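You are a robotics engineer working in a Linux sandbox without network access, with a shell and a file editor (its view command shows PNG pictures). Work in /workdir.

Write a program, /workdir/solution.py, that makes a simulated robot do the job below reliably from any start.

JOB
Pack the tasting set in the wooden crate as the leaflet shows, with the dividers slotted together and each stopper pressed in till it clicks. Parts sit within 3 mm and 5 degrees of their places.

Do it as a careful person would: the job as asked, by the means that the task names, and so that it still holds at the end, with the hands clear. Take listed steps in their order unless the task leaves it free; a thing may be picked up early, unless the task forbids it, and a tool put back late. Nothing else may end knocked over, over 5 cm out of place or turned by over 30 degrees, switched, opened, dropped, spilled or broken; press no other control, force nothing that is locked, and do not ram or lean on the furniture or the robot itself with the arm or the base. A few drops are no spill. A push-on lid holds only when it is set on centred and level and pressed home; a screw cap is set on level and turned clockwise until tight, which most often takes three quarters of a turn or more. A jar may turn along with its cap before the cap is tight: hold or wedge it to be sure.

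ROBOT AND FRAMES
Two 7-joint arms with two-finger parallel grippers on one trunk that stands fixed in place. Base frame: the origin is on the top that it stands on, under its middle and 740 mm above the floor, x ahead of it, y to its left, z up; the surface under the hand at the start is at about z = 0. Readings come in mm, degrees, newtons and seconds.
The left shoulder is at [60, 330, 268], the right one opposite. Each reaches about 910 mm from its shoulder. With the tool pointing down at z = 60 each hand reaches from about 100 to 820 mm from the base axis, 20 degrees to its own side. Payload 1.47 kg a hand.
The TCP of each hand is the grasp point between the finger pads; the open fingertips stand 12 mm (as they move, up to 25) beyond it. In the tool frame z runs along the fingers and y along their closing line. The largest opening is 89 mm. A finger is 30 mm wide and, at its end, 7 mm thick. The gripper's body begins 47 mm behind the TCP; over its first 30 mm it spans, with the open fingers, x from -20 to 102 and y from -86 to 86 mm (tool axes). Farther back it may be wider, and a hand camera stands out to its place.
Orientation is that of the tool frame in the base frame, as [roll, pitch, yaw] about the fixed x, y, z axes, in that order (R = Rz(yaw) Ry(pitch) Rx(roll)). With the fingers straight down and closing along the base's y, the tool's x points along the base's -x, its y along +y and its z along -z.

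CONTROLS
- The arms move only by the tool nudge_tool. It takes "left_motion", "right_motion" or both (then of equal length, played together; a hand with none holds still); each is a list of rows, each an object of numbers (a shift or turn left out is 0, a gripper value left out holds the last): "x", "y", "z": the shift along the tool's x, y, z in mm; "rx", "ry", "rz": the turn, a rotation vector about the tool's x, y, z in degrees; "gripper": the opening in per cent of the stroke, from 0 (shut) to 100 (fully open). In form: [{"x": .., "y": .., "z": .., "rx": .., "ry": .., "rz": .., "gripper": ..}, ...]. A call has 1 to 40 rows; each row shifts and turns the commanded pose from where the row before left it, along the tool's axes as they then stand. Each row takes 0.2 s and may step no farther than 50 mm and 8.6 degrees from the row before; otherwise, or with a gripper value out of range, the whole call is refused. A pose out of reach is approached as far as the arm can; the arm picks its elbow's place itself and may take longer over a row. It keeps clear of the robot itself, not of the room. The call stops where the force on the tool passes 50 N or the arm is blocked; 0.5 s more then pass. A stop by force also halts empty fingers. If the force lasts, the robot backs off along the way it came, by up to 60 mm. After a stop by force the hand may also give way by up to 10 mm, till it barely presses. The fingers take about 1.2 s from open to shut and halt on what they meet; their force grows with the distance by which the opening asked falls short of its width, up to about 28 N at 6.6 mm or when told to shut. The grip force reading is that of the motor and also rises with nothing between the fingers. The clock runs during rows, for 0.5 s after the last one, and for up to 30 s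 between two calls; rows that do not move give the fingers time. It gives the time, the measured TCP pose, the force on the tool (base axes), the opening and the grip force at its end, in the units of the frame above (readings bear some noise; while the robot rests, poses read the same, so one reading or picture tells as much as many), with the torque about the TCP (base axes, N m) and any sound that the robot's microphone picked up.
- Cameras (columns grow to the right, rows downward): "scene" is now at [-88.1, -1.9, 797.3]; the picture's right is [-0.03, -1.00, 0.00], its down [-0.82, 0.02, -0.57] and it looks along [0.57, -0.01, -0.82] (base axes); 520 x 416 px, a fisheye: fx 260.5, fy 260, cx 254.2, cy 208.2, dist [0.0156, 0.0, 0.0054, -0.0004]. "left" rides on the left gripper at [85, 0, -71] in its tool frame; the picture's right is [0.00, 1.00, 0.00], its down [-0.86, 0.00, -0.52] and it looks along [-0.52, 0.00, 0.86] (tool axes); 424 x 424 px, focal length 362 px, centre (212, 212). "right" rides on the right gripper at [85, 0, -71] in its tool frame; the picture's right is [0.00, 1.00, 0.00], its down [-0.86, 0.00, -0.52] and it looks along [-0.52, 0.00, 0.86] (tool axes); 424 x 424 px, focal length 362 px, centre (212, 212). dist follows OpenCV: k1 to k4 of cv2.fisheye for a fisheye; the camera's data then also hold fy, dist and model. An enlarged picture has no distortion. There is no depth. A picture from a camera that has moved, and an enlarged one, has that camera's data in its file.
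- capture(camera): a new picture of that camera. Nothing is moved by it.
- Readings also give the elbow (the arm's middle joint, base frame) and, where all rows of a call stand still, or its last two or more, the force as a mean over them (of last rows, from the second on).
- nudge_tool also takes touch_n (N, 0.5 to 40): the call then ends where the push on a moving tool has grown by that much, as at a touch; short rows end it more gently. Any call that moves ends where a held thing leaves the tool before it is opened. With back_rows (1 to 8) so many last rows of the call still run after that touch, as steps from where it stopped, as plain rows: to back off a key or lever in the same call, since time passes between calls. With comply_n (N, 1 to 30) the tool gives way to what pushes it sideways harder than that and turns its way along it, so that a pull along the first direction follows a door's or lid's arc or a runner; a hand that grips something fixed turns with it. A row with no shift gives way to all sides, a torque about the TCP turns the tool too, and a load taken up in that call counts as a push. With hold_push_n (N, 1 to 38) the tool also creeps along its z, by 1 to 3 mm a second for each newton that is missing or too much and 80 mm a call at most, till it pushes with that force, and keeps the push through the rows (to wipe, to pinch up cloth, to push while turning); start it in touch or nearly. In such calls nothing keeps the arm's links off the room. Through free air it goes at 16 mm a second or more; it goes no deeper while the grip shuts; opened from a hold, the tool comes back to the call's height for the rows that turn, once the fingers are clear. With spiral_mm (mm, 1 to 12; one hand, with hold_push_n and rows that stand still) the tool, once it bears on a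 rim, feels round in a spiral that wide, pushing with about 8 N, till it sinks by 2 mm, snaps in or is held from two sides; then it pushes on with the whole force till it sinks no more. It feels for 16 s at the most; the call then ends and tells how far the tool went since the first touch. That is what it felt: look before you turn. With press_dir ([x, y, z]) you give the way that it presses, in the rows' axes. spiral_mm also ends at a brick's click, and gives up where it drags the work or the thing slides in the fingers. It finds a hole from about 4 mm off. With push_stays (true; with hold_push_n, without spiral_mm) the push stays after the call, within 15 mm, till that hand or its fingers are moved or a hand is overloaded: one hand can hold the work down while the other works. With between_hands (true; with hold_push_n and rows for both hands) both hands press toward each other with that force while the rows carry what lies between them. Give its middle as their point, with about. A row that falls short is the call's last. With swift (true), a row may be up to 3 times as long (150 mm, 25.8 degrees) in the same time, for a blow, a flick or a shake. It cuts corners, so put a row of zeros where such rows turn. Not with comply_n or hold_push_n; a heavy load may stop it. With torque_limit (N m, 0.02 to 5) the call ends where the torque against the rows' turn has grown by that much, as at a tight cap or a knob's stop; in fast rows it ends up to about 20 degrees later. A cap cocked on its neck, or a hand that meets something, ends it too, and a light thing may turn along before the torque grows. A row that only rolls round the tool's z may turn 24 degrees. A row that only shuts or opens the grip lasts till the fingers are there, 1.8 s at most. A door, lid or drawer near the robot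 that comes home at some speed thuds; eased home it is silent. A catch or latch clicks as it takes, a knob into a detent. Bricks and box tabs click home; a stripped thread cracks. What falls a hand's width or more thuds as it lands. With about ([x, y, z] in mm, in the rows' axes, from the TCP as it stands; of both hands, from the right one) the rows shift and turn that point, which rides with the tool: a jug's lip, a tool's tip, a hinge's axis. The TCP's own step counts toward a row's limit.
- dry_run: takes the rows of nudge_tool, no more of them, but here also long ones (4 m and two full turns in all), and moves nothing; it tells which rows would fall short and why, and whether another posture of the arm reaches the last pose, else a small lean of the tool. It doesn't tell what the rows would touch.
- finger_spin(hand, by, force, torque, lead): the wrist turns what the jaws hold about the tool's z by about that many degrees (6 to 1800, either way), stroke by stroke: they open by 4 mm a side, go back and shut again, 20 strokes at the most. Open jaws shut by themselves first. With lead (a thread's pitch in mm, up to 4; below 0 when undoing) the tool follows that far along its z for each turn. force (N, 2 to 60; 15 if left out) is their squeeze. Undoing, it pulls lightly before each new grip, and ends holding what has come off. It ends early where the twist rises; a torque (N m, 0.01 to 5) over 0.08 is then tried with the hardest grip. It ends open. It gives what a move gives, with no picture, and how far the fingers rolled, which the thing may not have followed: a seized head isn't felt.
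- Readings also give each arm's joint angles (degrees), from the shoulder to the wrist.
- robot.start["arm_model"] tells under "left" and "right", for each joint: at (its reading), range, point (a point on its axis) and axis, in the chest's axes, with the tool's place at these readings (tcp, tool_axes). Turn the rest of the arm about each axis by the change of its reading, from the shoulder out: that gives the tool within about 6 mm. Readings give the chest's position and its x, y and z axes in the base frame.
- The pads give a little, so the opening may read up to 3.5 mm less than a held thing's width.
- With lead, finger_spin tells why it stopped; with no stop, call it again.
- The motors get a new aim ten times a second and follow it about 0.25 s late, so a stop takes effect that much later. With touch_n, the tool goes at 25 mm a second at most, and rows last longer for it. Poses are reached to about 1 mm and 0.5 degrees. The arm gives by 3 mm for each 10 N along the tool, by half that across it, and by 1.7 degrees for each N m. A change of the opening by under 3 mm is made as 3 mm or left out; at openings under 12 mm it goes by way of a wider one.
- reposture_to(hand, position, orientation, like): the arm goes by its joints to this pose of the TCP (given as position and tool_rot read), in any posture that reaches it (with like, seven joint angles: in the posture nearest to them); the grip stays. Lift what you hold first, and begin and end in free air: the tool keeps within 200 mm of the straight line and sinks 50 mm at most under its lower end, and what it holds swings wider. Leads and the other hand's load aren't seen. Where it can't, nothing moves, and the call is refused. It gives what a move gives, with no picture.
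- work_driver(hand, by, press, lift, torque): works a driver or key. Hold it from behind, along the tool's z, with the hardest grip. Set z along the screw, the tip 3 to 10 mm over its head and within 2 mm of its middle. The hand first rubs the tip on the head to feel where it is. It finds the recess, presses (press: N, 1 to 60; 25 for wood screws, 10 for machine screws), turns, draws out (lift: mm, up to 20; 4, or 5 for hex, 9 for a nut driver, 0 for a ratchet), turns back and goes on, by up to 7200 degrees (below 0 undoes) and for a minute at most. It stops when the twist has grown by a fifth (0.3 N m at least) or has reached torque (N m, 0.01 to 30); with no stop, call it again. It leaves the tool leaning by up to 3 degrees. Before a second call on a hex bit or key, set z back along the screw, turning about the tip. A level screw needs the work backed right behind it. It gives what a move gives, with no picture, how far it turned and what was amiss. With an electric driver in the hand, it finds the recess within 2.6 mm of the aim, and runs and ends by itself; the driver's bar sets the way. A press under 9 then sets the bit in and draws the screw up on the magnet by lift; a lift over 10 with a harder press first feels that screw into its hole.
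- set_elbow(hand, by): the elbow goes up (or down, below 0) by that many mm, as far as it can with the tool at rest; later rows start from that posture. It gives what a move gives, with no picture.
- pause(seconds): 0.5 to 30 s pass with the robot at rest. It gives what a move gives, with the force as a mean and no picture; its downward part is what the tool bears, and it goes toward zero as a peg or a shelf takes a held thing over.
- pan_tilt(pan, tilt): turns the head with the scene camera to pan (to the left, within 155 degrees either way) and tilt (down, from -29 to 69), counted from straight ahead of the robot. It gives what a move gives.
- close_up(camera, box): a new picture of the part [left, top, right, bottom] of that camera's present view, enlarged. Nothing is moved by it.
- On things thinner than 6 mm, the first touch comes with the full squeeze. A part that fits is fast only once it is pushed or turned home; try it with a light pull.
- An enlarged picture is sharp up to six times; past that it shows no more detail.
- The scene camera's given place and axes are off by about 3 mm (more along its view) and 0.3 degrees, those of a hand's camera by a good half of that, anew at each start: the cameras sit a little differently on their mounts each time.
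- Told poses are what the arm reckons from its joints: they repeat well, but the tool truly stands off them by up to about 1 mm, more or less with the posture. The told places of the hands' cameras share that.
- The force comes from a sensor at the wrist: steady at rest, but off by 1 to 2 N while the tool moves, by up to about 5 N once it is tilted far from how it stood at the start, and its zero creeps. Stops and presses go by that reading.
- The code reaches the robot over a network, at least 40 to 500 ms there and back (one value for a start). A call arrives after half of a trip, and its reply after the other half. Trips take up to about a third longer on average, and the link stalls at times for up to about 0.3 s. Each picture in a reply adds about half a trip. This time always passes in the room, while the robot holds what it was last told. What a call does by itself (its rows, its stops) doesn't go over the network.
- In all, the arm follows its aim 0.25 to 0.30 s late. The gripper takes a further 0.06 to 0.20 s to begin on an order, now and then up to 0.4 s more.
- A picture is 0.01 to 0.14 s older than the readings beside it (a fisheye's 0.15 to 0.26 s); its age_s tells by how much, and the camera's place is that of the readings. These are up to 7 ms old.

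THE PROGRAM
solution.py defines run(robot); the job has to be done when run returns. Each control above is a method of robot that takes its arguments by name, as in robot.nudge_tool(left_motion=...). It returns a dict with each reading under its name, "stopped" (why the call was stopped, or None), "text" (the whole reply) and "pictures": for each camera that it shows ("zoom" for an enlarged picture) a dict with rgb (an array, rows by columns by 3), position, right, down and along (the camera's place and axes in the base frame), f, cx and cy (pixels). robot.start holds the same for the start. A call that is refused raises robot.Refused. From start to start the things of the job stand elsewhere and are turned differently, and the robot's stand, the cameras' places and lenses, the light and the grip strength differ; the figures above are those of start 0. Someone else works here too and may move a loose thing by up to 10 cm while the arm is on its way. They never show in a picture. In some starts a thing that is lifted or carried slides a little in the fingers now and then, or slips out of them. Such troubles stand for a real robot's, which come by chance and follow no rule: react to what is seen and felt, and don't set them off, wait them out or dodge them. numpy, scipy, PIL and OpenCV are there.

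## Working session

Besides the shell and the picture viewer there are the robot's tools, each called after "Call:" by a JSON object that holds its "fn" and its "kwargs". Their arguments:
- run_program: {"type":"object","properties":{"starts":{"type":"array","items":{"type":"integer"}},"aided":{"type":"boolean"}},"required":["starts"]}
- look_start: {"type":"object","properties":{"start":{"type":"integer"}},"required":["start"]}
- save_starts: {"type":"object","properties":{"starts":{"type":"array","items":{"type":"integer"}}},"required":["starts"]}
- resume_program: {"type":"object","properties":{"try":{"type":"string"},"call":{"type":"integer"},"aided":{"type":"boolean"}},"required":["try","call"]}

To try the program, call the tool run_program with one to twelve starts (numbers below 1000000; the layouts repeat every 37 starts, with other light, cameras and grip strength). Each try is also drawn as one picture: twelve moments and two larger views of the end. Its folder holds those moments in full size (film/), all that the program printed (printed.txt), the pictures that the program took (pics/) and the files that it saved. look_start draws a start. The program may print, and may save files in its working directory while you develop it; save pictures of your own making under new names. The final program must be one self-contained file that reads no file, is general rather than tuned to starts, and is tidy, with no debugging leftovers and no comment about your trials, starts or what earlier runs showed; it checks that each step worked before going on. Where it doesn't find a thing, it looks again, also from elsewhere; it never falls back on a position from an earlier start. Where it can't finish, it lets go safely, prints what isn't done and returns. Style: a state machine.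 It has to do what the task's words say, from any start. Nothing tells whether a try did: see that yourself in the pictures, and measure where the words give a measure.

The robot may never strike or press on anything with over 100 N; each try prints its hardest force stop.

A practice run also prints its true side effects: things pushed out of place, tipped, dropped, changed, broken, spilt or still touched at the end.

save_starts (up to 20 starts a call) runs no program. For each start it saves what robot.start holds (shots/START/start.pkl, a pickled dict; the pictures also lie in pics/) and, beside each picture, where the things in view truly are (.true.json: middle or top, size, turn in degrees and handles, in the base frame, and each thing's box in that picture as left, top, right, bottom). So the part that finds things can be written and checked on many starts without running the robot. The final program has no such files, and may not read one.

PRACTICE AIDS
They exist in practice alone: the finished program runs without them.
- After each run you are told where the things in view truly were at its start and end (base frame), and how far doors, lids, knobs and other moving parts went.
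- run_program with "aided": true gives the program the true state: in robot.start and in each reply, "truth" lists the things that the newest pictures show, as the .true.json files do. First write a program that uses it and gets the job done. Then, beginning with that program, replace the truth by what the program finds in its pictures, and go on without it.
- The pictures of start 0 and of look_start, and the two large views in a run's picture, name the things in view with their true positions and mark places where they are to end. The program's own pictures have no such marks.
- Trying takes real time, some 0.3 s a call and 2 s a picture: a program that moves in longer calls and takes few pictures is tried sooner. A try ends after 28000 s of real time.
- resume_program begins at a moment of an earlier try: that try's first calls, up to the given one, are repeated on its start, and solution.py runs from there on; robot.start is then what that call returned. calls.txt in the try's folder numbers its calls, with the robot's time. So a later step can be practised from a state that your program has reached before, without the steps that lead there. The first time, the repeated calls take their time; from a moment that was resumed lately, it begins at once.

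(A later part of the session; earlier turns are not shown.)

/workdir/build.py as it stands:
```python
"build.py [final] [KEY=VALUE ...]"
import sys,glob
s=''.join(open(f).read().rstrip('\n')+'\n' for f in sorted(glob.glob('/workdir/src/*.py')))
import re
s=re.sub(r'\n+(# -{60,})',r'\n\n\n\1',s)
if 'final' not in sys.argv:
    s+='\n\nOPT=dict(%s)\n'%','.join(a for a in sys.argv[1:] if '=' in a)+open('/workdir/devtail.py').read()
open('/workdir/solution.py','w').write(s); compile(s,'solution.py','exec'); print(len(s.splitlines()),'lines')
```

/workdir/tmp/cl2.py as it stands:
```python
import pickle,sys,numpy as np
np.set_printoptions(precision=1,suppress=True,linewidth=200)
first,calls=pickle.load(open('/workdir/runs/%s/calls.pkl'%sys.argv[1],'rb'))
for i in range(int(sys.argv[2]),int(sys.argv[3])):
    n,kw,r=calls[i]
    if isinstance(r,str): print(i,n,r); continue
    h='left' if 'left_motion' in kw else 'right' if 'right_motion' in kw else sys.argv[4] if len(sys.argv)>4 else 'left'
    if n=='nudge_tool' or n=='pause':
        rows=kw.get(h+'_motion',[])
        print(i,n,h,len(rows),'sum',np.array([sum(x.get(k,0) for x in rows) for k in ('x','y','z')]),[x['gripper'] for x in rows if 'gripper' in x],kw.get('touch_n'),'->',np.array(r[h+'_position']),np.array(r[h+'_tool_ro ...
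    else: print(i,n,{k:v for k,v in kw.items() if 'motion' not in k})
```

```bash
cd /workdir && for r in 033_start13 034_start18; do cut -c1-170 runs/$r/log.txt | uniq | tail -12; python3 tmp/cl2.py $r 0 100 2>/dev/null | grep nudge | cut -c1-130; done
```

```text
0/0   NO ROUTE [215.5 339.1  88.6] [359.4 348.7 290. ]
0/0   NO WAY [359.4 348.7 290. ]
0/0   NO ROUTE [215.5 339.1  88.6] [419.3 352.4 340. ]
0/0   NO WAY [419.3 352.4 340. ]
0/0   NO ROUTE [215.5 339.1  88.6] [309.5 345.6 290. ]
0/0   NO WAY [309.5 345.6 290. ]
0/0   NO ROUTE [215.5 339.1  88.6] [359.4 348.7 390. ]
0/0   NO WAY [359.4 348.7 390. ]
0/0   NO WAY [-130.  750.  330.]
7/377   REPOSTURE left
13/392   REPOSTURE left
16/394 STATE survey cpu 2
1 nudge_tool left 10 sum [  -4.   -96.5 -123.2] [] None -> [285.7 342.6 228.8] [-168.5    0.   -90. ] F [-0.3 -0.1  0.2] gap 0.0 2
3 nudge_tool left 8 sum [ -3.9 -84.5 -45.4] [100.0] None -> [359.6 345.9 289.8] [-168.4    0.1  -90. ] F [-0.1 -0.1  0. ] gap 88.8
4 nudge_tool left 2 sum [-1.  0.  0.] [] None -> [359.8 347.4 289.8] [-168.4    0.   -90. ] F [-0.2 -0.4  0.1] gap 88.8 0.0 
8 nudge_tool left 40 sum [ -43.  -415.1  -20.2] [100.0] None -> [ 68.6 751.9 323.8] [178.   -2.  141.3] F [-0.3 -0.1  0. ] gap 88.
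9 nudge_tool left 13 sum [193.5 -24.5  -7.9] [] None -> [-130.1  751.1  333. ] [ 179.7    0.1 -150.1] F [-0.1  0.   0.1] gap 88.8 
10 nudge_tool left 2 sum [ 0.5 -0.9  3. ] [] None -> [-129.7  750.1  330.6] [ 179.7    0.1 -150.1] F [ 0.  -0.3 -0.1] gap 88.8 0.1
14 nudge_tool right 3 sum [0. 0. 0.] [100.0] None -> [ 150.  -759.7  350.3] [179.9   0.3  30. ] F [-0.3  0.2  0.5] gap 88.8 0.0 
9/417   NO ROUTE [421.7 144.3 285.4] [326.7 192.7 290. ]
9/417   NO WAY [326.7 192.7 290. ]
9/417   NO ROUTE [421.7 144.3 285.4] [282.3 215.6 290. ]
9/417   NO WAY [282.3 215.6 290. ]
9/417   NO WAY [-130.  750.  330.]
10/417   DRY left hand would fall short: row 1 (row 1: joint 1, 6 at its end (1 is at the shoulder); short by 83.0 mm and 0.0 degrees; another posture of the arm reaches 
11/417   DRY left hand would fall short: row 1 (row 1: joint 1, 6 at its end (1 is at the shoulder); short by 85.0 mm and 28.0 degrees; another posture of the arm reaches
12/417   DRY left hand would fall short: row 1 (row 1: joint 1, 6 at its end (1 is at the shoulder); short by 79.0 mm and 26.0 degrees; another posture of the arm reaches
13/417   DRY left hand would fall short: row 1 (row 1: joint 1, 6 at its end (1 is at the shoulder); short by 23.0 mm and 0.0 degrees; another posture of the arm reaches 
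14/417   DRY left hand would fall short: row 1 (row 1: joint 1, 6 at its end (1 is at the shoulder); short by 67.0 mm and 23.0 degrees; another posture of the arm reaches
20/430   REPOSTURE left
24/440   REPOSTURE left
7 nudge_tool left 10 sum [ -41.8   89.8 -121.2] [] None -> [421.7 144.4 285.6] [165.4   0.  179.8] F [ 0.1  0.4 -0.4] gap 0.0 20.7
15 nudge_tool left 6 sum [-18.   78.3 -36.4] [] None -> [453.2 206.5 340.2] [165.5   0.  150.1] F [ 0.  -0.3 -0.3] gap 0.0 20.3 
17 nudge_tool left 16 sum [110.5 -35.9  39.1] [100.0] None -> [346.7 239.9 290.4] [165.4  -0.1 149.8] F [ 0.   0.2 -0.1] gap 88.4 
21 nudge_tool left 29 sum [556.2 607.9  28.7] [100.0] None -> [-129.8  750.4  330. ] [-180.     0.2 -150.2] F [0.1 0.1 0.1] gap 88
```

```bash
cd /workdir && python3 build.py most=10 && cp -r src tmp/src_e26; cat sm.py
```

```text
2783 lines
"sm.py run: summary of each start: troubles, final offsets"
import sys,glob,pickle,re,numpy as np
for d in sorted(glob.glob('/workdir/runs/%s*'%sys.argv[1]),key=lambda d:int(d.split('start')[1])):
    L=open(d+'/log.txt').read().split('\n'); print('==',d[14:],L[-2][:40], {k:sum(('STATE '+k+' ') in l for l in L) for k in('survey','take','carry','centre','set_down','press_stopper')})
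    last=None
    for l in L:
        m=re.search(r'lower ([-\d.]+)',l)
        if re.search('TROUBLE|UNSEEN|REFUSED|HELD|Traceback|Error|NO WAY|heard: (?!snap)|plan .* None$',l) or (m and float(m.group(1))>12.5):
            t=re.sub(r' +',' ',l).replace(' ax [0.0, 0.0, 1.0]','')[:int(sys.argv[2]) if len(sys.argv)>2 else 130]
            if t.split(' ',1)[1]!=last: print('  ',t)
            last=t.split(' ',1)[1]
```

Call:
{"fn": "run_program", "kwargs": {"starts": [95,101,102,107,109,103,104,105], "aided": true}}

```text
start 95: the program ran to its end; ended at 2528 s after 1530 calls; force stops 0; side effects: none; picture: runs/035_start95/film.png
truly, at the start (base frame, mm): wooden crate middle [315.0, -20.0, 35.0], turned -90.0 degrees; long divider middle [355.0, 248.0, 32.0], turned -90.0 degrees; long divider middle [395.0, 248.0, 32.0], turned -90.0 degrees; short divider middle [235.0, 240.0, 32.0], turned -90.0 degrees; short divider middle [275.0, 240.0, 32.0], turned -90.0 degrees; short divider middle [315.0, 240.0, 32.0], turned -90.0 degrees; blue bottle middle [516.0, -291.0, 22.0], turned 96.0 degrees; blue shot glass middle [92.0, -212.0, 30.0], turned -120.0 degrees; blue shot glass middle [307.0, -256.0, 39.0], turned 90.0 degrees; blue shot glass middle [396.0, -402.0, 39.0], turned -108.0 degrees; green bottle middle [515.0, -383.0, 22.0], turned 87.0 degrees; green shot glass middle [212.0, -340.0, 39.0], turned -19.0 degrees; green shot glass middle [261.0, -189.0, 39.0], turned -138.0 degrees; green shot glass middle [394.0, -256.0, 39.0], turned 90.0 degrees; orange bottle middle [214.0, -477.0, 22.0], turned -2.0 degrees; orange shot glass middle [394.0, -192.0, 39.0], turned 90.0 degrees
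truly, at the end (base frame, mm): wooden crate middle [314.0, -12.0, 35.0], turned -91.0 degrees; long divider middle [343.0, -13.0, 38.0], turned -91.0 degrees; long divider middle [286.0, -12.0, 38.0], turned -91.0 degrees; short divider middle [316.0, 45.0, 38.0], turned 179.0 degrees; short divider middle [315.0, -12.0, 38.0], turned 179.0 degrees; short divider middle [314.0, -69.0, 38.0], turned 179.0 degrees; blue bottle middle [373.0, 72.0, 63.0], turned -39.0 degrees; blue shot glass middle [370.0, -41.0, 45.0], turned -74.0 degrees; blue shot glass middle [372.0, 14.0, 45.0], turned 92.0 degrees; blue shot glass middle [370.0, -98.0, 45.0], turned -108.0 degrees; green bottle middle [317.0, 74.0, 63.0], turned -169.0 degrees; green shot glass middle [313.0, -96.0, 45.0], turned 59.0 degrees; green shot glass middle [315.0, 16.0, 45.0], turned -109.0 degrees; green shot glass middle [314.0, -42.0, 45.0], turned 74.0 degrees; orange bottle middle [259.0, 75.0, 63.0], turned -31.0 degrees; orange shot glass middle [258.0, 16.0, 45.0], turned -166.0 degrees
Trouble in state take: stopped in row 5 (left hand): the held thing left the tool; the commanded pose is now the measured one
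Trouble in state seat_stopper: the stopper doesn't go in
Trouble in state take: the fingers didn't get hold of the orange glass
Trouble in state carry: the orange glass can't be put there as it is held
Trouble in state take: the blue glass isn't seen where it was
The tasting set is packed.
calls 1530 clock 2527.8 cpu 147

start 101: the program ran to its end; ended at 2251 s after 1288 calls; force stops 0; side effects: none; picture: runs/035_start101/film.png
truly, at the start (base frame, mm): wooden crate middle [365.0, 30.0, 35.0], turned -90.0 degrees; long divider middle [405.0, 298.0, 32.0], turned -90.0 degrees; long divider middle [445.0, 298.0, 32.0], turned -90.0 degrees; short divider middle [285.0, 290.0, 32.0], turned -90.0 degrees; short divider middle [325.0, 290.0, 32.0], turned -90.0 degrees; short divider middle [365.0, 290.0, 32.0], turned -90.0 degrees; blue bottle middle [418.0, -425.0, 22.0], turned -177.0 degrees; blue shot glass middle [186.0, -325.0, 34.0], turned -145.0 degrees; blue shot glass middle [357.0, -206.0, 39.0], turned 90.0 degrees; blue shot glass middle [291.0, -185.0, 39.0], turned 39.0 degrees; green bottle middle [483.0, -340.0, 57.0], turned 173.0 degrees; green shot glass middle [270.0, -270.0, 39.0], turned 90.0 degrees; green shot glass middle [357.0, -142.0, 39.0], turned 90.0 degrees; green shot glass middle [561.0, -247.0, 20.0], turned -78.0 degrees; orange bottle middle [286.0, -353.0, 57.0], turned -163.0 degrees; orange shot glass middle [435.0, -175.0, 39.0], turned 148.0 degrees
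truly, at the end (base frame, mm): wooden crate middle [367.0, 30.0, 35.0], turned -90.0 degrees; long divider middle [395.0, 30.0, 38.0], turned -90.0 degrees; long divider middle [338.0, 29.0, 38.0], turned -90.0 degrees; short divider middle [367.0, 87.0, 38.0], turned -180.0 degrees; short divider middle [367.0, 29.0, 38.0], turned -180.0 degrees; short divider middle [366.0, -27.0, 38.0], turned -180.0 degrees; blue bottle middle [728.0, -394.0, 22.0], turned 1.0 degrees; blue shot glass middle [425.0, -55.0, 45.0], turned -176.0 degrees; blue shot glass middle [424.0, 0.0, 45.0], turned 135.0 degrees; blue shot glass middle [423.0, 59.0, 45.0], turned 99.0 degrees; green bottle middle [366.0, 116.0, 63.0], turned 173.0 degrees; green shot glass middle [367.0, 0.0, 45.0], turned -120.0 degrees; green shot glass middle [367.0, 59.0, 45.0], turned 90.0 degrees; green shot glass middle [366.0, -56.0, 45.0], turned 49.0 degrees; orange bottle middle [310.0, 116.0, 63.0], turned -163.0 degrees; orange shot glass middle [310.0, 60.0, 45.0], turned 148.0 degrees
Trouble in state set_down: the blue bottle has rolled away
Trouble in state take: no way leads there
Not done: blue bottle not packed, stopper of the blue bottle not clicked in
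calls 1288 clock 2250.4 cpu 109

start 102: the program ran to its end; ended at 2032 s after 1067 calls; force stops 0; side effects: none; picture: runs/035_start102/film.png
truly, at the start (base frame, mm): wooden crate middle [365.0, 150.0, 35.0], turned 0.0 degrees; long divider middle [405.0, 398.0, 32.0], turned -90.0 degrees; long divider middle [445.0, 398.0, 32.0], turned -90.0 degrees; short divider middle [285.0, 390.0, 32.0], turned -90.0 degrees; short divider middle [325.0, 390.0, 32.0], turned -90.0 degrees; short divider middle [365.0, 390.0, 32.0], turned -90.0 degrees; blue bottle middle [382.0, -257.0, 57.0], turned 169.0 degrees; blue shot glass middle [134.0, -57.0, 30.0], turned -173.0 degrees; blue shot glass middle [385.0, -104.0, 39.0], turned -80.0 degrees; blue shot glass middle [445.0, -320.0, 19.0], turned -9.0 degrees; green bottle middle [563.0, -177.0, 22.0], turned 93.0 degrees; green shot glass middle [156.0, -141.0, 30.0], turned 149.0 degrees; green shot glass middle [357.0, -42.0, 39.0], turned 90.0 degrees; green shot glass middle [444.0, -106.0, 39.0], turned 90.0 degrees; orange bottle middle [142.0, -241.0, 48.0], turned -115.0 degrees; orange shot glass middle [444.0, -42.0, 39.0], turned 90.0 degrees
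truly, at the end (base frame, mm): wooden crate middle [366.0, 151.0, 35.0], turned 0.0 degrees; long divider middle [366.0, 123.0, 38.0], turned 180.0 degrees; long divider middle [367.0, 180.0, 38.0], turned 180.0 degrees; short divider middle [309.0, 152.0, 38.0], turned -90.0 degrees; short divider middle [366.0, 152.0, 38.0], turned -90.0 degrees; short divider middle [423.0, 152.0, 38.0], turned -90.0 degrees; blue bottle middle [281.0, 209.0, 63.0], turned 168.0 degrees; blue shot glass middle [395.0, 208.0, 45.0], turned -172.0 degrees; blue shot glass middle [338.0, 208.0, 45.0], turned -81.0 degrees; blue shot glass middle [451.0, 208.0, 45.0], turned 161.0 degrees; green bottle middle [281.0, 153.0, 63.0], turned 64.0 degrees; green shot glass middle [451.0, 152.0, 45.0], turned 163.0 degrees; green shot glass middle [338.0, 152.0, 45.0], turned 105.0 degrees; green shot glass middle [395.0, 151.0, 45.0], turned 90.0 degrees; orange bottle middle [279.0, 95.0, 63.0], turned -115.0 degrees; orange shot glass middle [338.0, 95.0, 45.0], turned 75.0 degrees
Trouble in state take: the orange bottle isn't seen where it was
The tasting set is packed.
calls 1067 clock 2032.2 cpu 76

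start 107: the program ran to its end; ended at 4176 s after 2338 calls; force stops 0; side effects: none; picture: runs/035_start107/film.png
truly, at the start (base frame, mm): wooden crate middle [388.0, 86.0, 35.0], turned -96.0 degrees; long divider middle [405.0, 348.0, 32.0], turned -90.0 degrees; long divider middle [445.0, 348.0, 32.0], turned -90.0 degrees; short divider middle [285.0, 340.0, 32.0], turned -90.0 degrees; short divider middle [325.0, 340.0, 32.0], turned -90.0 degrees; short divider middle [365.0, 340.0, 32.0], turned -90.0 degrees; blue bottle middle [357.0, -284.0, 57.0], turned 90.0 degrees; blue shot glass middle [170.0, -124.0, 30.0], turned 170.0 degrees; blue shot glass middle [357.0, -156.0, 39.0], turned 90.0 degrees; blue shot glass middle [555.0, -341.0, 20.0], turned -106.0 degrees; green bottle middle [456.0, -222.0, 57.0], turned -90.0 degrees; green shot glass middle [259.0, -148.0, 39.0], turned 25.0 degrees; green shot glass middle [337.0, -88.0, 39.0], turned -151.0 degrees; green shot glass middle [444.0, -156.0, 39.0], turned 90.0 degrees; orange bottle middle [244.0, -313.0, 57.0], turned 148.0 degrees; orange shot glass middle [444.0, -92.0, 39.0], turned 90.0 degrees
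truly, at the end (base frame, mm): wooden crate middle [368.0, 87.0, 35.0], turned -95.0 degrees; long divider middle [397.0, 83.0, 38.0], turned -95.0 degrees; long divider middle [340.0, 88.0, 38.0], turned -95.0 degrees; short divider middle [374.0, 142.0, 38.0], turned 176.0 degrees; short divider middle [369.0, 86.0, 38.0], turned 175.0 degrees; short divider middle [364.0, 28.0, 38.0], turned 175.0 degrees; blue bottle middle [433.0, 169.0, 63.0], turned 91.0 degrees; blue shot glass middle [423.0, 52.0, 45.0], turned -85.0 degrees; blue shot glass middle [427.0, 109.0, 45.0], turned 90.0 degrees; blue shot glass middle [417.0, -3.0, 45.0], turned -15.0 degrees; green bottle middle [377.0, 172.0, 63.0], turned -89.0 degrees; green shot glass middle [361.0, 0.0, 45.0], turned 70.0 degrees; green shot glass middle [371.0, 115.0, 45.0], turned -106.0 degrees; green shot glass middle [366.0, 57.0, 45.0], turned 90.0 degrees; orange bottle middle [321.0, 177.0, 63.0], turned 148.0 degrees; orange shot glass middle [315.0, 119.0, 45.0], turned 75.0 degrees
Trouble in state carry: stopped in row 11 (left hand): the held thing left the tool; the commanded pose is now the measured one
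Trouble in state take: the fingers didn't get hold of the long divider
Trouble in state choose: nothing of this step can be reached
Trouble in state take: the fallen long divider isn't seen where it was
Trouble in state choose: nothing of this step can be reached
Trouble in state take: the fingers didn't get hold of the long divider
Trouble in state take: the fallen long divider isn't seen where it was
Trouble in state take: the fingers didn't get hold of the long divider
Trouble in state take: stopped in row 1 (left hand): the held thing left the tool; the commanded pose is now the measured one
Trouble in state take: stopped in row 5 (right hand): the held thing left the tool; the commanded pose is now the measured one
The tasting set is packed.
calls 2338 clock 4176.1 cpu 368

start 109: the program ran to its end; ended at 1932 s after 1333 calls; force stops 0; side effects: none; picture: runs/035_start109/film.png
truly, at the start (base frame, mm): wooden crate middle [365.0, 30.0, 35.0], turned -90.0 degrees; long divider middle [405.0, 298.0, 32.0], turned -90.0 degrees; long divider middle [445.0, 298.0, 32.0], turned -90.0 degrees; short divider middle [285.0, 290.0, 32.0], turned -90.0 degrees; short divider middle [325.0, 290.0, 32.0], turned -90.0 degrees; short divider middle [365.0, 290.0, 32.0], turned -90.0 degrees; blue bottle middle [365.0, -349.0, 57.0], turned 153.0 degrees; blue shot glass middle [270.0, -142.0, 39.0], turned 90.0 degrees; blue shot glass middle [357.0, -206.0, 39.0], turned 90.0 degrees; blue shot glass middle [558.0, -226.0, 19.0], turned 92.0 degrees; green bottle middle [482.0, -436.0, 22.0], turned 178.0 degrees; green shot glass middle [260.0, -217.0, 39.0], turned -33.0 degrees; green shot glass middle [357.0, -142.0, 39.0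], turned 90.0 degrees; green shot glass middle [437.0, -240.0, 39.0], turned 75.0 degrees; orange bottle middle [180.0, -362.0, 51.0], turned 166.0 degrees; orange shot glass middle [444.0, -142.0, 39.0], turned 90.0 degrees
truly, at the end (base frame, mm): wooden crate middle [366.0, 30.0, 35.0], turned -90.0 degrees; long divider middle [395.0, 30.0, 38.0], turned -90.0 degrees; long divider middle [338.0, 30.0, 38.0], turned -90.0 degrees; short divider middle [367.0, 87.0, 38.0], turned -180.0 degrees; short divider middle [367.0, 30.0, 38.0], turned -180.0 degrees; short divider middle [366.0, -28.0, 38.0], turned 180.0 degrees; blue bottle middle [423.0, 116.0, 63.0], turned 152.0 degrees; blue shot glass middle [423.0, 59.0, 45.0], turned 90.0 degrees; blue shot glass middle [424.0, 2.0, 45.0], turned 76.0 degrees; blue shot glass middle [423.0, -56.0, 45.0], turned -141.0 degrees; green bottle middle [366.0, 117.0, 63.0], turned -124.0 degrees; green shot glass middle [366.0, 2.0, 45.0], turned 12.0 degrees; green shot glass middle [366.0, 58.0, 45.0], turned 90.0 degrees; green shot glass middle [365.0, -55.0, 45.0], turned 105.0 degrees; orange bottle middle [308.0, 117.0, 63.0], turned -148.0 degrees; orange shot glass middle [309.0, 57.0, 45.0], turned 135.0 degrees
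Trouble in state take: the orange bottle isn't seen where it was
Trouble in state take: the orange bottle isn't seen where it was
Trouble in state take: the orange bottle isn't seen where it was
Trouble in state take: the orange bottle isn't seen where it was
Trouble in state take: the orange bottle isn't seen where it was
The tasting set is packed.
calls 1333 clock 1932.0 cpu 130

start 103: the program ran to its end; ended at 1578 s after 982 calls; force stops 0; side effects: none; picture: runs/035_start103/film.png
truly, at the start (base frame, mm): wooden crate middle [315.0, 130.0, 35.0], turned -90.0 degrees; long divider middle [355.0, 398.0, 32.0], turned -90.0 degrees; long divider middle [395.0, 398.0, 32.0], turned -90.0 degrees; short divider middle [235.0, 390.0, 32.0], turned -90.0 degrees; short divider middle [275.0, 390.0, 32.0], turned -90.0 degrees; short divider middle [315.0, 390.0, 32.0], turned -90.0 degrees; blue bottle middle [306.0, -267.0, 57.0], turned -148.0 degrees; blue shot glass middle [220.0, -42.0, 39.0], turned 90.0 degrees; blue shot glass middle [307.0, -106.0, 39.0], turned 90.0 degrees; blue shot glass middle [508.0, -200.0, 20.0], turned -105.0 degrees; green bottle middle [384.0, -247.0, 57.0], turned 77.0 degrees; green shot glass middle [95.0, -115.0, 20.0], turned 76.0 degrees; green shot glass middle [326.0, -47.0, 39.0], turned -5.0 degrees; green shot glass middle [377.0, -136.0, 39.0], turned 150.0 degrees; orange bottle middle [203.0, -246.0, 57.0], turned 133.0 degrees; orange shot glass middle [394.0, -42.0, 39.0], turned 90.0 degrees
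truly, at the end (base frame, mm): wooden crate middle [317.0, 131.0, 35.0], turned -90.0 degrees; long divider middle [346.0, 130.0, 38.0], turned -90.0 degrees; long divider middle [289.0, 130.0, 38.0], turned -90.0 degrees; short divider middle [318.0, 187.0, 38.0], turned -180.0 degrees; short divider middle [317.0, 130.0, 38.0], turned 180.0 degrees; short divider middle [318.0, 73.0, 38.0], turned 180.0 degrees; blue bottle middle [374.0, 215.0, 63.0], turned -145.0 degrees; blue shot glass middle [374.0, 159.0, 45.0], turned 94.0 degrees; blue shot glass middle [374.0, 101.0, 45.0], turned 76.0 degrees; blue shot glass middle [373.0, 45.0, 45.0], turned 176.0 degrees; green bottle middle [316.0, 217.0, 63.0], turned 81.0 degrees; green shot glass middle [318.0, 45.0, 45.0], turned -22.0 degrees; green shot glass middle [316.0, 158.0, 45.0], turned 40.0 degrees; green shot glass middle [317.0, 102.0, 45.0], turned 165.0 degrees; orange bottle middle [260.0, 217.0, 63.0], turned 133.0 degrees; orange shot glass middle [260.0, 159.0, 45.0], turned 148.0 degrees
The tasting set is packed.
calls 982 clock 1577.9 cpu 54

start 104: the program ran to its end; ended at 2071 s after 1331 calls; force stops 0; side effects: none; picture: runs/035_start104/film.png
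truly, at the start (base frame, mm): wooden crate middle [365.0, 130.0, 35.0], turned -90.0 degrees; long divider middle [405.0, 398.0, 32.0], turned -90.0 degrees; long divider middle [445.0, 398.0, 32.0], turned -90.0 degrees; short divider middle [285.0, 390.0, 32.0], turned -90.0 degrees; short divider middle [325.0, 390.0, 32.0], turned -90.0 degrees; short divider middle [365.0, 390.0, 32.0], turned -90.0 degrees; blue bottle middle [339.0, -256.0, 57.0], turned 19.0 degrees; blue shot glass middle [263.0, -117.0, 39.0], turned 66.0 degrees; blue shot glass middle [357.0, -106.0, 39.0], turned 90.0 degrees; blue shot glass middle [444.0, -170.0, 39.0], turned 90.0 degrees; green bottle middle [419.0, -323.0, 22.0], turned -1.0 degrees; green shot glass middle [127.0, -61.0, 30.0], turned -159.0 degrees; green shot glass middle [357.0, -42.0, 39.0], turned 90.0 degrees; green shot glass middle [559.0, -140.0, 20.0], turned -97.0 degrees; orange bottle middle [222.0, -328.0, 22.0], turned 7.0 degrees; orange shot glass middle [444.0, -42.0, 39.0], turned 90.0 degrees
truly, at the end (base frame, mm): wooden crate middle [367.0, 130.0, 35.0], turned -90.0 degrees; long divider middle [396.0, 130.0, 38.0], turned -90.0 degrees; long divider middle [339.0, 130.0, 38.0], turned -90.0 degrees; short divider middle [368.0, 187.0, 38.0], turned -180.0 degrees; short divider middle [368.0, 131.0, 38.0], turned -180.0 degrees; short divider middle [368.0, 73.0, 38.0], turned -180.0 degrees; blue bottle middle [424.0, 215.0, 63.0], turned -30.0 degrees; blue shot glass middle [424.0, 104.0, 45.0], turned 48.0 degrees; blue shot glass middle [424.0, 160.0, 45.0], turned 94.0 degrees; blue shot glass middle [424.0, 44.0, 45.0], turned 135.0 degrees; green bottle middle [366.0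, 217.0, 63.0], turned -158.0 degrees; green shot glass middle [367.0, 102.0, 45.0], turned 155.0 degrees; green shot glass middle [368.0, 160.0, 45.0], turned 90.0 degrees; green shot glass middle [366.0, 45.0, 45.0], turned -64.0 degrees; orange bottle middle [310.0, 216.0, 63.0], turned -161.0 degrees; orange shot glass middle [309.0, 160.0, 45.0], turned 135.0 degrees
Trouble in state take: stopped in row 5 (right hand): the held thing left the tool; the commanded pose is now the measured one
Trouble in state take: stopped in row 5 (right hand): the held thing left the tool; the commanded pose is now the measured one
The tasting set is packed.
calls 1331 clock 2070.9 cpu 93

start 105: the program ran to its end; ended at 1776 s after 1133 calls; force stops 0; side effects: none; picture: runs/035_start105/film.png
truly, at the start (base frame, mm): wooden crate middle [315.0, 80.0, 35.0], turned -90.0 degrees; long divider middle [355.0, 348.0, 32.0], turned -90.0 degrees; long divider middle [395.0, 348.0, 32.0], turned -90.0 degrees; short divider middle [235.0, 340.0, 32.0], turned -90.0 degrees; short divider middle [275.0, 340.0, 32.0], turned -90.0 degrees; short divider middle [315.0, 340.0, 32.0], turned -90.0 degrees; blue bottle middle [320.0, -304.0, 57.0], turned 139.0 degrees; blue shot glass middle [220.0, -92.0, 39.0], turned 90.0 degrees; blue shot glass middle [307.0, -156.0, 39.0], turned 90.0 degrees; blue shot glass middle [394.0, -220.0, 39.0], turned 90.0 degrees; green bottle middle [477.0, -371.0, 22.0], turned 24.0 degrees; green shot glass middle [110.0, -168.0, 19.0], turned 81.0 degrees; green shot glass middle [307.0, -92.0, 39.0], turned 90.0 degrees; green shot glass middle [505.0, -204.0, 19.0], turned 101.0 degrees; orange bottle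 middle [160.0, -389.0, 22.0], turned -2.0 degrees; orange shot glass middle [409.0, -127.0, 39.0], turned 110.0 degrees
truly, at the end (base frame, mm): wooden crate middle [315.0, 80.0, 35.0], turned -90.0 degrees; long divider middle [344.0, 79.0, 38.0], turned -90.0 degrees; long divider middle [287.0, 80.0, 38.0], turned -90.0 degrees; short divider middle [316.0, 137.0, 38.0], turned 179.0 degrees; short divider middle [316.0, 80.0, 38.0], turned 180.0 degrees; short divider middle [315.0, 23.0, 38.0], turned 180.0 degrees; blue bottle middle [373.0, 167.0, 63.0], turned 139.0 degrees; blue shot glass middle [373.0, 109.0, 45.0], turned 101.0 degrees; blue shot glass middle [373.0, 53.0, 45.0], turned 75.0 degrees; blue shot glass middle [372.0, -6.0, 45.0], turned 89.0 degrees; green bottle middle [316.0, 167.0, 63.0], turned -80.0 degrees; green shot glass middle [315.0, 51.0, 45.0], turned -84.0 degrees; green shot glass middle [316.0, 109.0, 45.0], turned 75.0 degrees; green shot glass middle [316.0, -6.0, 45.0], turned 155.0 degrees; orange bottle middle [160.0, -389.0, 22.0], turned -2.0 degrees; orange shot glass middle [259.0, 108.0, 45.0], turned 110.0 degrees
Trouble in state take: stopped in row 5 (left hand): the held thing left the tool; the commanded pose is now the measured one
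Trouble in state choose: nothing of this step can be reached
Trouble in state survey: no way leads there
Trouble in state survey: no way leads there
Trouble in state survey: no way leads there
Trouble in state take: the fingers didn't get hold of the green glass
Not done: orange bottle not packed, stopper of the orange bottle not clicked in
calls 1133 clock 1776.2 cpu 166
```

```bash
cd /workdir; python3 sm.py 035_start101 150; grep -n "blue bottle" runs/035_start101/log.txt | sed 's/  */ /g' | cut -c1-200 | head -24
```

```text
== 035_start101 1288/2250   REPOSTURE right {'survey': 5, 'take': 23, 'carry': 21, 'centre': 0, 'set_down': 3, 'press_stopper': 2}
   279/525 lower 42.7 xy [ 0. -0.8] F [-0.7, -0.5, 0.0]
   330/607 lower 41.0 xy [-0.3 -0.4] F [-2.8, -1.0, 1.8]
   452/816 TROUBLE set_down the blue bottle has rolled away
   492/885 UNSEEN blue bottle 8 views q0.21
   958/1622 HELD blue glass [ 185.3 -326.5 101.2] ax [-0.3, 0.0, 0.95] changed 0.6 err [-0.7 -0.5 -3.8] tilt 20 gap 43.1
   964/1630 HELD blue glass [ 245.1 -249.4 110. ] ax [-0.01, 0.0, 1.0] changed 0.6 err [-1.9 -0.4 -3. ] tilt 3 gap 43.1
   971/1644 NO WAY [ 150. -760. 350.]
   973/1649 TROUBLE take no way leads there
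   974/1650 NO WAY [ 150. -760. 350.]
   1026/1736 UNSEEN blue bottle 8 views q0.21
   1154/1986 UNSEEN blue bottle 8 views q0.22
   1237/2147 UNSEEN blue bottle 8 views q0.21
13: blue bottle [ 417.8 -426.1 21.5] ax [0.03, -1.0, 0.03] q0.73 err [-0.2 -1.1 -0.5] tilt 90 
129:414/748 plan blue bottle [ 417.8 -426.1 21.5] ax [0.03, -1.0, 0.03] right b90 w44 c3/10/4 lean 1/0 way [0. 0. 1.] to blue bottle [ 515. -400. 23.] ax [-0.0, -1.0, 0.0]
131:420/761 fit track blue bottle [ 417.5 -425.3 21.5] ax [0.04, -1.0, 0.03] moved [-0.3 0.9 0. ] 1deg q0.59 err [-0.5 -0.3 -0.5] tilt 90
137:452/816 TROUBLE set_down the blue bottle has rolled away
149:492/885 UNSEEN blue bottle 8 views q0.21
326:1026/1736 UNSEEN blue bottle 8 views q0.21
361:1154/1986 UNSEEN blue bottle 8 views q0.22
384:1237/2147 UNSEEN blue bottle 8 views q0.21
```

```bash
cd /workdir && python3 sm.py 035_start105 150; grep -n "orange bottle" runs/035_start105/log.txt | sed 's/  */ /g' | cut -c1-200 | head -14
```

```text
== 035_start105 1133/1776   REPOSTURE right {'survey': 7, 'take': 38, 'carry': 21, 'centre': 0, 'set_down': 3, 'press_stopper': 2}
   178/308 lower 42.1 xy [ 0.2 -0.7] F [-0.2, -0.4, 0.0]
   284/469 REFUSED reposture_to it found no way there; nothing moved
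   304/506 TROUBLE take stopped in row 5 (left hand): the held thing left the tool; the commanded pose is now the measured one
   501/822 NO WAY [ 160.1 -392.1 102. ]
   502/822 NO WAY [ 160.3 -387.6 100.1]
   503/822 NO WAY [ 160.2 -389.2 103.2]
   516/862 NO WAY [ 160.1 -392.1 102. ]
   516/862 NO WAY [ 160.3 -387.6 100.1]
   516/862 NO WAY [ 181.5 -388. 100.9]
   516/862 NO WAY [ 160.2 -389.2 103.2]
   516/862 NO WAY [ 181.5 -388. 100.9]
   516/862 plan orange bottle [ 160.2 -389.4 21.5] ax [-0.04, -1.0, -0.01] None
   516/862 NO WAY [ 158. -442.3 102.9]
   516/862 plan orange bottle [ 160.2 -389.4 21.5] ax [-0.04, -1.0, -0.01] None
   516/862 NO WAY [ 158. -442.3 102.9]
   516/862 plan orange bottle [ 160.2 -389.4 21.5] ax [-0.04, -1.0, -0.01] None
   516/862 NO WAY [ 158. -442.3 102.9]
   516/862 plan orange bottle [ 160.2 -389.4 21.5] ax [-0.04, -1.0, -0.01] None
   516/862 TROUBLE choose nothing of this step can be reached
   517/893 NO WAY [ 150. -760. 350.]
   519/896 TROUBLE survey no way leads there
   520/897 NO WAY [ 150. -760. 350.]
   522/900 NO WAY [ 330.5 -459.6 290. ]
   522/900 NO WAY [ 285.5 -438. 290. ]
   522/900 NO WAY [ 150. -760. 350.]
   522/900 TROUBLE survey no way leads there
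   523/902 NO WAY [ 330.7 -459.2 290. ]
   523/902 NO WAY [ 285.6 -437.7 290. ]
   523/902 NO WAY [ 150. -760. 350.]
   526/904 NO WAY [ 331. -458.7 290. ]
   526/904 NO WAY [ 150. -760. 350.]
   526/904 TROUBLE survey no way leads there
   527/905 NO WAY [ 331. -458.7 290. ]
   527/905 NO WAY [ 150. -760. 350.]
   907/1425 REFUSED reposture_to it found no way there; nothing moved
   910/1429 NO WAY [121.4 24.7 340. ]
   915/1433 REFUSED reposture_to it found no way there; nothing moved
   915/1433 NO WAY [ 88.5 -165.1 101.2]
   916/1433 NO WAY [111.1 -34.4 290. ]
   919/1440 NO WAY [121.4 24.7 340. ]
   925/1454 REFUSED reposture_to it found no way there; nothing moved
   925/1454 NO WAY [ 88.5 -165.1 101.2]
   1008/1585 HELD green glass [ 499.9 -220.3 102. ] ax [0.0, -0.0, 1.0] changed 0.1 err [-3.1 -1.3 -3. ] tilt 3 gap 40.5
   1032/1627 TROUBLE take the fingers didn't get hold of the green glass
18: orange bottle [ 160.2 -389.4 21.5] ax [-0.04, -1.0, -0.01] q0.55 err [ 0.2 -0.4 -0.5] tilt 90 
143:495/806 plan orange bottle [ 160.2 -389.4 21.5] ax [-0.04, -1.0, -0.01] right b60 w44 c2/9/17 lean 31/60 way [0. 0. 1.] to orange bottle [ 485. -460. 48.5] ax [0.0, 0.0, 1.0]
149:501/822 plan orange bottle [ 160.2 -389.4 21.5] ax [-0.04, -1.0, -0.01] right b-45 w44 c3/14/11 lean 46/45 way [0. 0. 1.] to orange bottle [ 590. -430. 48.5] ax [0.0, 0.0, 1.0]
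154:502/822 plan orange bottle [ 160.2 -389.4 21.5] ax [-0.04, -1.0, -0.01] right b-75 w44 c2/11/5 lean 16/15 way [0. 0. 1.] to orange bottle [ 470. -355. 23.] ax [-1.0, 0.0, 0.0]
159:503/822 plan orange bottle [ 160.2 -389.4 21.5] ax [-0.04, -1.0, -0.01] right b90 w44 c2/13/4 lean 15/0 way [ 0.3 -0. 1. ] to orange bottle [ 470. -355. 23.] ax [-0.0, -1.0, 0.0]
163:509/841 plan orange bottle [ 160.2 -389.4 21.5] ax [-0.04, -1.0, -0.01] right b-90 w44 c2/14/4 lean 15/0 way [ 0.3 -0. 1. ] to orange bottle [ 215. -280. 32.] ax [-0.71, 0.71, 0.0]
167:516/862 plan orange bottle [ 160.2 -389.4 21.5] ax [-0.04, -1.0, -0.01] right b60 w44 c2/29/17 lean 31/60 way [0. 0. 1.] to orange bottle [ 485. -460. 48.5] ax [0.0, 0.0, 1.0]
173:516/862 plan orange bottle [ 160.2 -389.4 21.5] ax [-0.04, -1.0, -0.01] right b-45 w44 c3/34/12 lean 46/45 way [0. 0. 1.] to orange bottle [ 590. -430. 48.5] ax [0.0, 0.0, 1.0]
179:516/862 plan orange bottle [ 160.2 -389.4 21.5] ax [-0.04, -1.0, -0.01] right b-90 w44 c2/30/5 lean 15/0 way [ 0.3 -0. 1. ] to orange bottle [ 215. -280. 32.] ax [-0.0, -1.0, 0.0]
185:516/862 plan orange bottle [ 160.2 -389.4 21.5] ax [-0.04, -1.0, -0.01] right b-75 w44 c2/30/6 lean 16/15 way [0. 0. 1.] to orange bottle [ 470. -355. 23.] ax [-0.0, -1.0, 0.0]
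191:516/862 plan orange bottle [ 160.2 -389.4 21.5] ax [-0.04, -1.0, -0.01] right b90 w44 c2/34/4 lean 15/0 way [ 0.3 -0. 1. ] to orange bottle [ 215. -280. 32.] ax [-0.71, 0.71, 0.0]
197:516/862 plan orange bottle [ 160.2 -389.4 21.5] ax [-0.04, -1.0, -0.01] None
198:516/862 plan orange bottle [ 160.2 -389.4 21.5] ax [-0.04, -1.0, -0.01] right b60 w23 c13/12/-10 lean 31/31 way [0. 0. 1.] to orange bottle [ 115.2 -467.4 21.5] ax [-0.04, -1.0, -0.01]
202:516/862 plan orange bottle [ 160.2 -389.4 21.5] ax [-0.04, -1.0, -0.01] None
```

```bash
cd /workdir && sed -n '129,138p' runs/035_start101/log.txt | sed 's/  */ /g' | cut -c1-200; python3 tmp/cl2.py 035_start101 420 440 right | cut -c1-200; echo; sed -n '143,166p;203,235p' runs/035_start105/log.txt | grep -v "STATE" | uniq | sed 's/  */ /g' | cut -c1-250
```

```text
414/748 plan blue bottle [ 417.8 -426.1 21.5] ax [0.03, -1.0, 0.03] right b90 w44 c3/10/4 lean 1/0 way [0. 0. 1.] to blue bottle [ 515. -400. 23.] ax [-0.0, -1.0, 0.0]
414/748 STATE take cpu 33
420/761 fit track blue bottle [ 417.5 -425.3 21.5] ax [0.04, -1.0, 0.03] moved [-0.3 0.9 0. ] 1deg q0.59 err [-0.5 -0.3 -0.5] tilt 90
424/770 gap 42.8
427/773 STATE carry cpu 33
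432/778 STATE set_down cpu 34
435/786 lower 5.3 xy [0.3 0.1] F [0.5, 0.1, -1.0]
452/816 identify 3 views; unseen [('bottle', 'blue')]
452/816 TROUBLE set_down the blue bottle has rolled away
452/816 STATE recover cpu 34
420 nudge_tool right 2 sum [-1. -0. -0.] [] None -> [ 417.8 -414.3  103.4] [179.9  -1.4 -87.3] F [-0.1  0.  -1. ] gap 53.3 0.1 
421 nudge_tool right 2 sum [-0.  1.  0.] [] None -> [ 417.  -414.3  103.4] [179.9  -1.4 -87.3] F [-0.5  0.1 -1. ] gap 53.3 0.1 
422 nudge_tool right 8 sum [-1.7 -0.1 70. ] [] 5.0 -> [ 416.6 -414.3   33.6] [179.9  -1.4 -87.3] F [-0.2  0.  -0.8] gap 53.3 0.1 
423 nudge_tool right 3 sum [0 0 0] [0.0] None -> [ 416.5 -414.3   33.7] [179.9  -1.4 -87.3] F [-0.2  0.  -0.6] gap 42.8 27.1 
424 nudge_tool right 5 sum [  1.7   0.1 -70. ] [] None -> [ 417.  -414.   103.4] [-180.    -1.4  -87.3] F [-0.4  0.5 -2.3] gap 42.8 27.6 
425 pause right 0 sum [0 0 0] [] None -> [ 416.8 -414.1  103.1] [179.9  -1.4 -87.3] F [-0.3  0.5 -2.3] gap 42.8 26.6 
426 capture {'camera': 'right'}
427 dry_run {}
428 nudge_tool right 12 sum [-21.8 -98.7  -1.8] [] None -> [ 514.7 -389.7  105.4] [-179.8    0.2  -89.9] F [-0.2  0.1 -2. ] gap 42.8 27.5 
429 pause right 0 sum [0 0 0] [] None -> [ 514.8 -389.6  105.5] [-179.8    0.2  -89.9] F [-0.4  0.2 -1.8] gap 42.8 27.0 
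430 dry_run {}
431 capture {'camera': 'right'}
432 nudge_tool right 8 sum [ 0.2  0.2 63. ] [] 4.0 -> [ 514.6 -389.3   42.5] [179.8   0.2 -89.9] F [-0.1  0.2 -1.9] gap 42.8 27.3 
433 nudge_tool right 9 sum [ 0.1 -0.1 15. ] [] 4.0 -> [ 515.4 -389.2   39.7] [179.8   0.2 -89.9] F [ 0.4 -0.1 -1.4] gap 42.8 27.1 stopped in row 4 (right hand): the force on the tool changed
434 pause right 0 sum [0 0 0] [] None -> [ 515.3 -389.2   39.8] [179.8   0.2 -89.9] F [ 0.5  0.1 -1. ] gap 42.8 27.3 
435 nudge_tool right 3 sum [0 0 0] [np.float64(56.30630630630631)] None -> [ 515.7 -389.2   40.1] [179.9   0.2 -89.9] F [ 1.4 -0.2 -0.3] gap 50.5 1.1 
436 nudge_tool right 5 sum [ -0.2   1.1 -65. ] [] None -> [ 513.8 -389.1  105.1] [179.8   0.2 -89.9] F [-0.3  0.1 -1.1] gap 49.9 0.1 
437 nudge_tool right 2 sum [ 0. -1. -0.] [] None -> [ 514.7 -389.3  104.8] [179.8   0.2 -89.9] F [-0.3  0.2 -1. ] gap 49.9 0.0 
438 nudge_tool right 2 sum [-0.  0. -1.] [] None -> [ 514.8 -389.4  105.7] [179.8   0.2 -89.9] F [-0.1  0.3 -1.2] gap 49.9 0.1 
439 pause right 0 sum [0 0 0] [] None -> [ 514.7 -389.4  105.6] [179.8   0.2 -89.9] F [-0.5  0.2 -1.1] gap 49.9 0.0 

495/806 plan orange bottle [ 160.2 -389.4 21.5] ax [-0.04, -1.0, -0.01] right b60 w44 c2/9/17 lean 31/60 way [0. 0. 1.] to orange bottle [ 485. -460. 48.5] ax [0.0, 0.0, 1.0]
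500/822 REPOSTURE right
501/822 DRY right hand would fall short: row 14 (row 14: the arm would meet the robot's body; short by 3.0 mm and 0.0 degrees; no clear posture reaches the last pose from here; it does with the tool turned by [-10.0, 10.0, 5.0] degrees about the base
501/822 NO WAY [ 160.1 -392.1 102. ]
501/822 plan orange bottle [ 160.2 -389.4 21.5] ax [-0.04, -1.0, -0.01] right b-45 w44 c3/14/11 lean 46/45 way [0. 0. 1.] to orange bottle [ 590. -430. 48.5] ax [0.0, 0.0, 1.0]
502/822 DRY right hand would fall short: row 35 (row 35: the arm would meet the robot's body; short by 8.0 mm and 0.0 degrees; no clear posture reaches the last pose from here; it does with the tool turned by [0.0, 10.0, 11.0] degrees about the base 
502/822 NO WAY [ 160.3 -387.6 100.1]
502/822 plan orange bottle [ 160.2 -389.4 21.5] ax [-0.04, -1.0, -0.01] right b-75 w44 c2/11/5 lean 16/15 way [0. 0. 1.] to orange bottle [ 470. -355. 23.] ax [-1.0, 0.0, 0.0]
503/822 DRY right hand would fall short: row 28, 29, 30, 31, 32, 33, 34, 35 (row 28: the arm would meet the robot's body; short by 6.0 mm and 5.0 degrees; no clear posture reaches the last pose from here; it does with the tool turned by [1.0, 14.0, 4
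503/822 NO WAY [ 160.2 -389.2 103.2]
503/822 plan orange bottle [ 160.2 -389.4 21.5] ax [-0.04, -1.0, -0.01] right b90 w44 c2/13/4 lean 15/0 way [ 0.3 -0. 1. ] to orange bottle [ 470. -355. 23.] ax [-0.0, -1.0, 0.0]
509/841 DRY right hand would fall short: row 1, 2 (row 1: the arm would meet the robot's body; short by 28.0 mm and 0.0 degrees; no clear posture reaches the last pose from here)
509/841 plan orange bottle [ 160.2 -389.4 21.5] ax [-0.04, -1.0, -0.01] right b-90 w44 c2/14/4 lean 15/0 way [ 0.3 -0. 1. ] to orange bottle [ 215. -280. 32.] ax [-0.71, 0.71, 0.0]
516/862 DRY right hand would fall short: row 1, 2 (row 1: the arm would meet the robot's body; short by 29.0 mm and 0.0 degrees; no clear posture reaches the last pose from here)
516/862 plan orange bottle [ 160.2 -389.4 21.5] ax [-0.04, -1.0, -0.01] right b-60 w23 c13/14/-6 lean 31/31 way [0. 0. 1.] to orange bottle [ 115.2 -467.4 21.5] ax [-0.04, -1.0, -0.01]
516/862 NO WAY [ 158. -442.3 102.9]
516/862 plan orange bottle [ 160.2 -389.4 21.5] ax [-0.04, -1.0, -0.01] None
516/862 plan orange bottle [ 160.2 -389.4 21.5] ax [-0.04, -1.0, -0.01] right b60 w23 c13/32/-10 lean 31/31 way [0. 0. 1.] to orange bottle [ 115.2 -467.4 21.5] ax [-0.04, -1.0, -0.01]
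516/862 NO WAY [ 158. -442.3 102.9]
516/862 plan orange bottle [ 160.2 -389.4 21.5] ax [-0.04, -1.0, -0.01] None
516/862 TROUBLE choose nothing of this step can be reached
517/893 NO WAY [ 150. -760. 350.]
519/896 NO WAY [ 150. -760. 350.]
519/896 TROUBLE survey no way leads there
520/897 NO WAY [ 150. -760. 350.]
522/900 NO ROUTE [ 307.5 -448.5 339.6] [ 330.5 -459.6 290. ]
522/900 NO WAY [ 330.5 -459.6 290. ]
522/900 NO ROUTE [ 307.5 -448.5 339.6] [ 285.5 -438. 290. ]
522/900 NO WAY [ 285.5 -438. 290. ]
522/900 NO WAY [ 150. -760. 350.]
522/900 TROUBLE survey no way leads there
523/902 NO ROUTE [ 307.3 -448.5 339.4] [ 330.7 -459.2 290. ]
523/902 NO WAY [ 330.7 -459.2 290. ]
523/902 NO ROUTE [ 307.3 -448.5 339.4] [ 285.6 -437.7 290. ]
```

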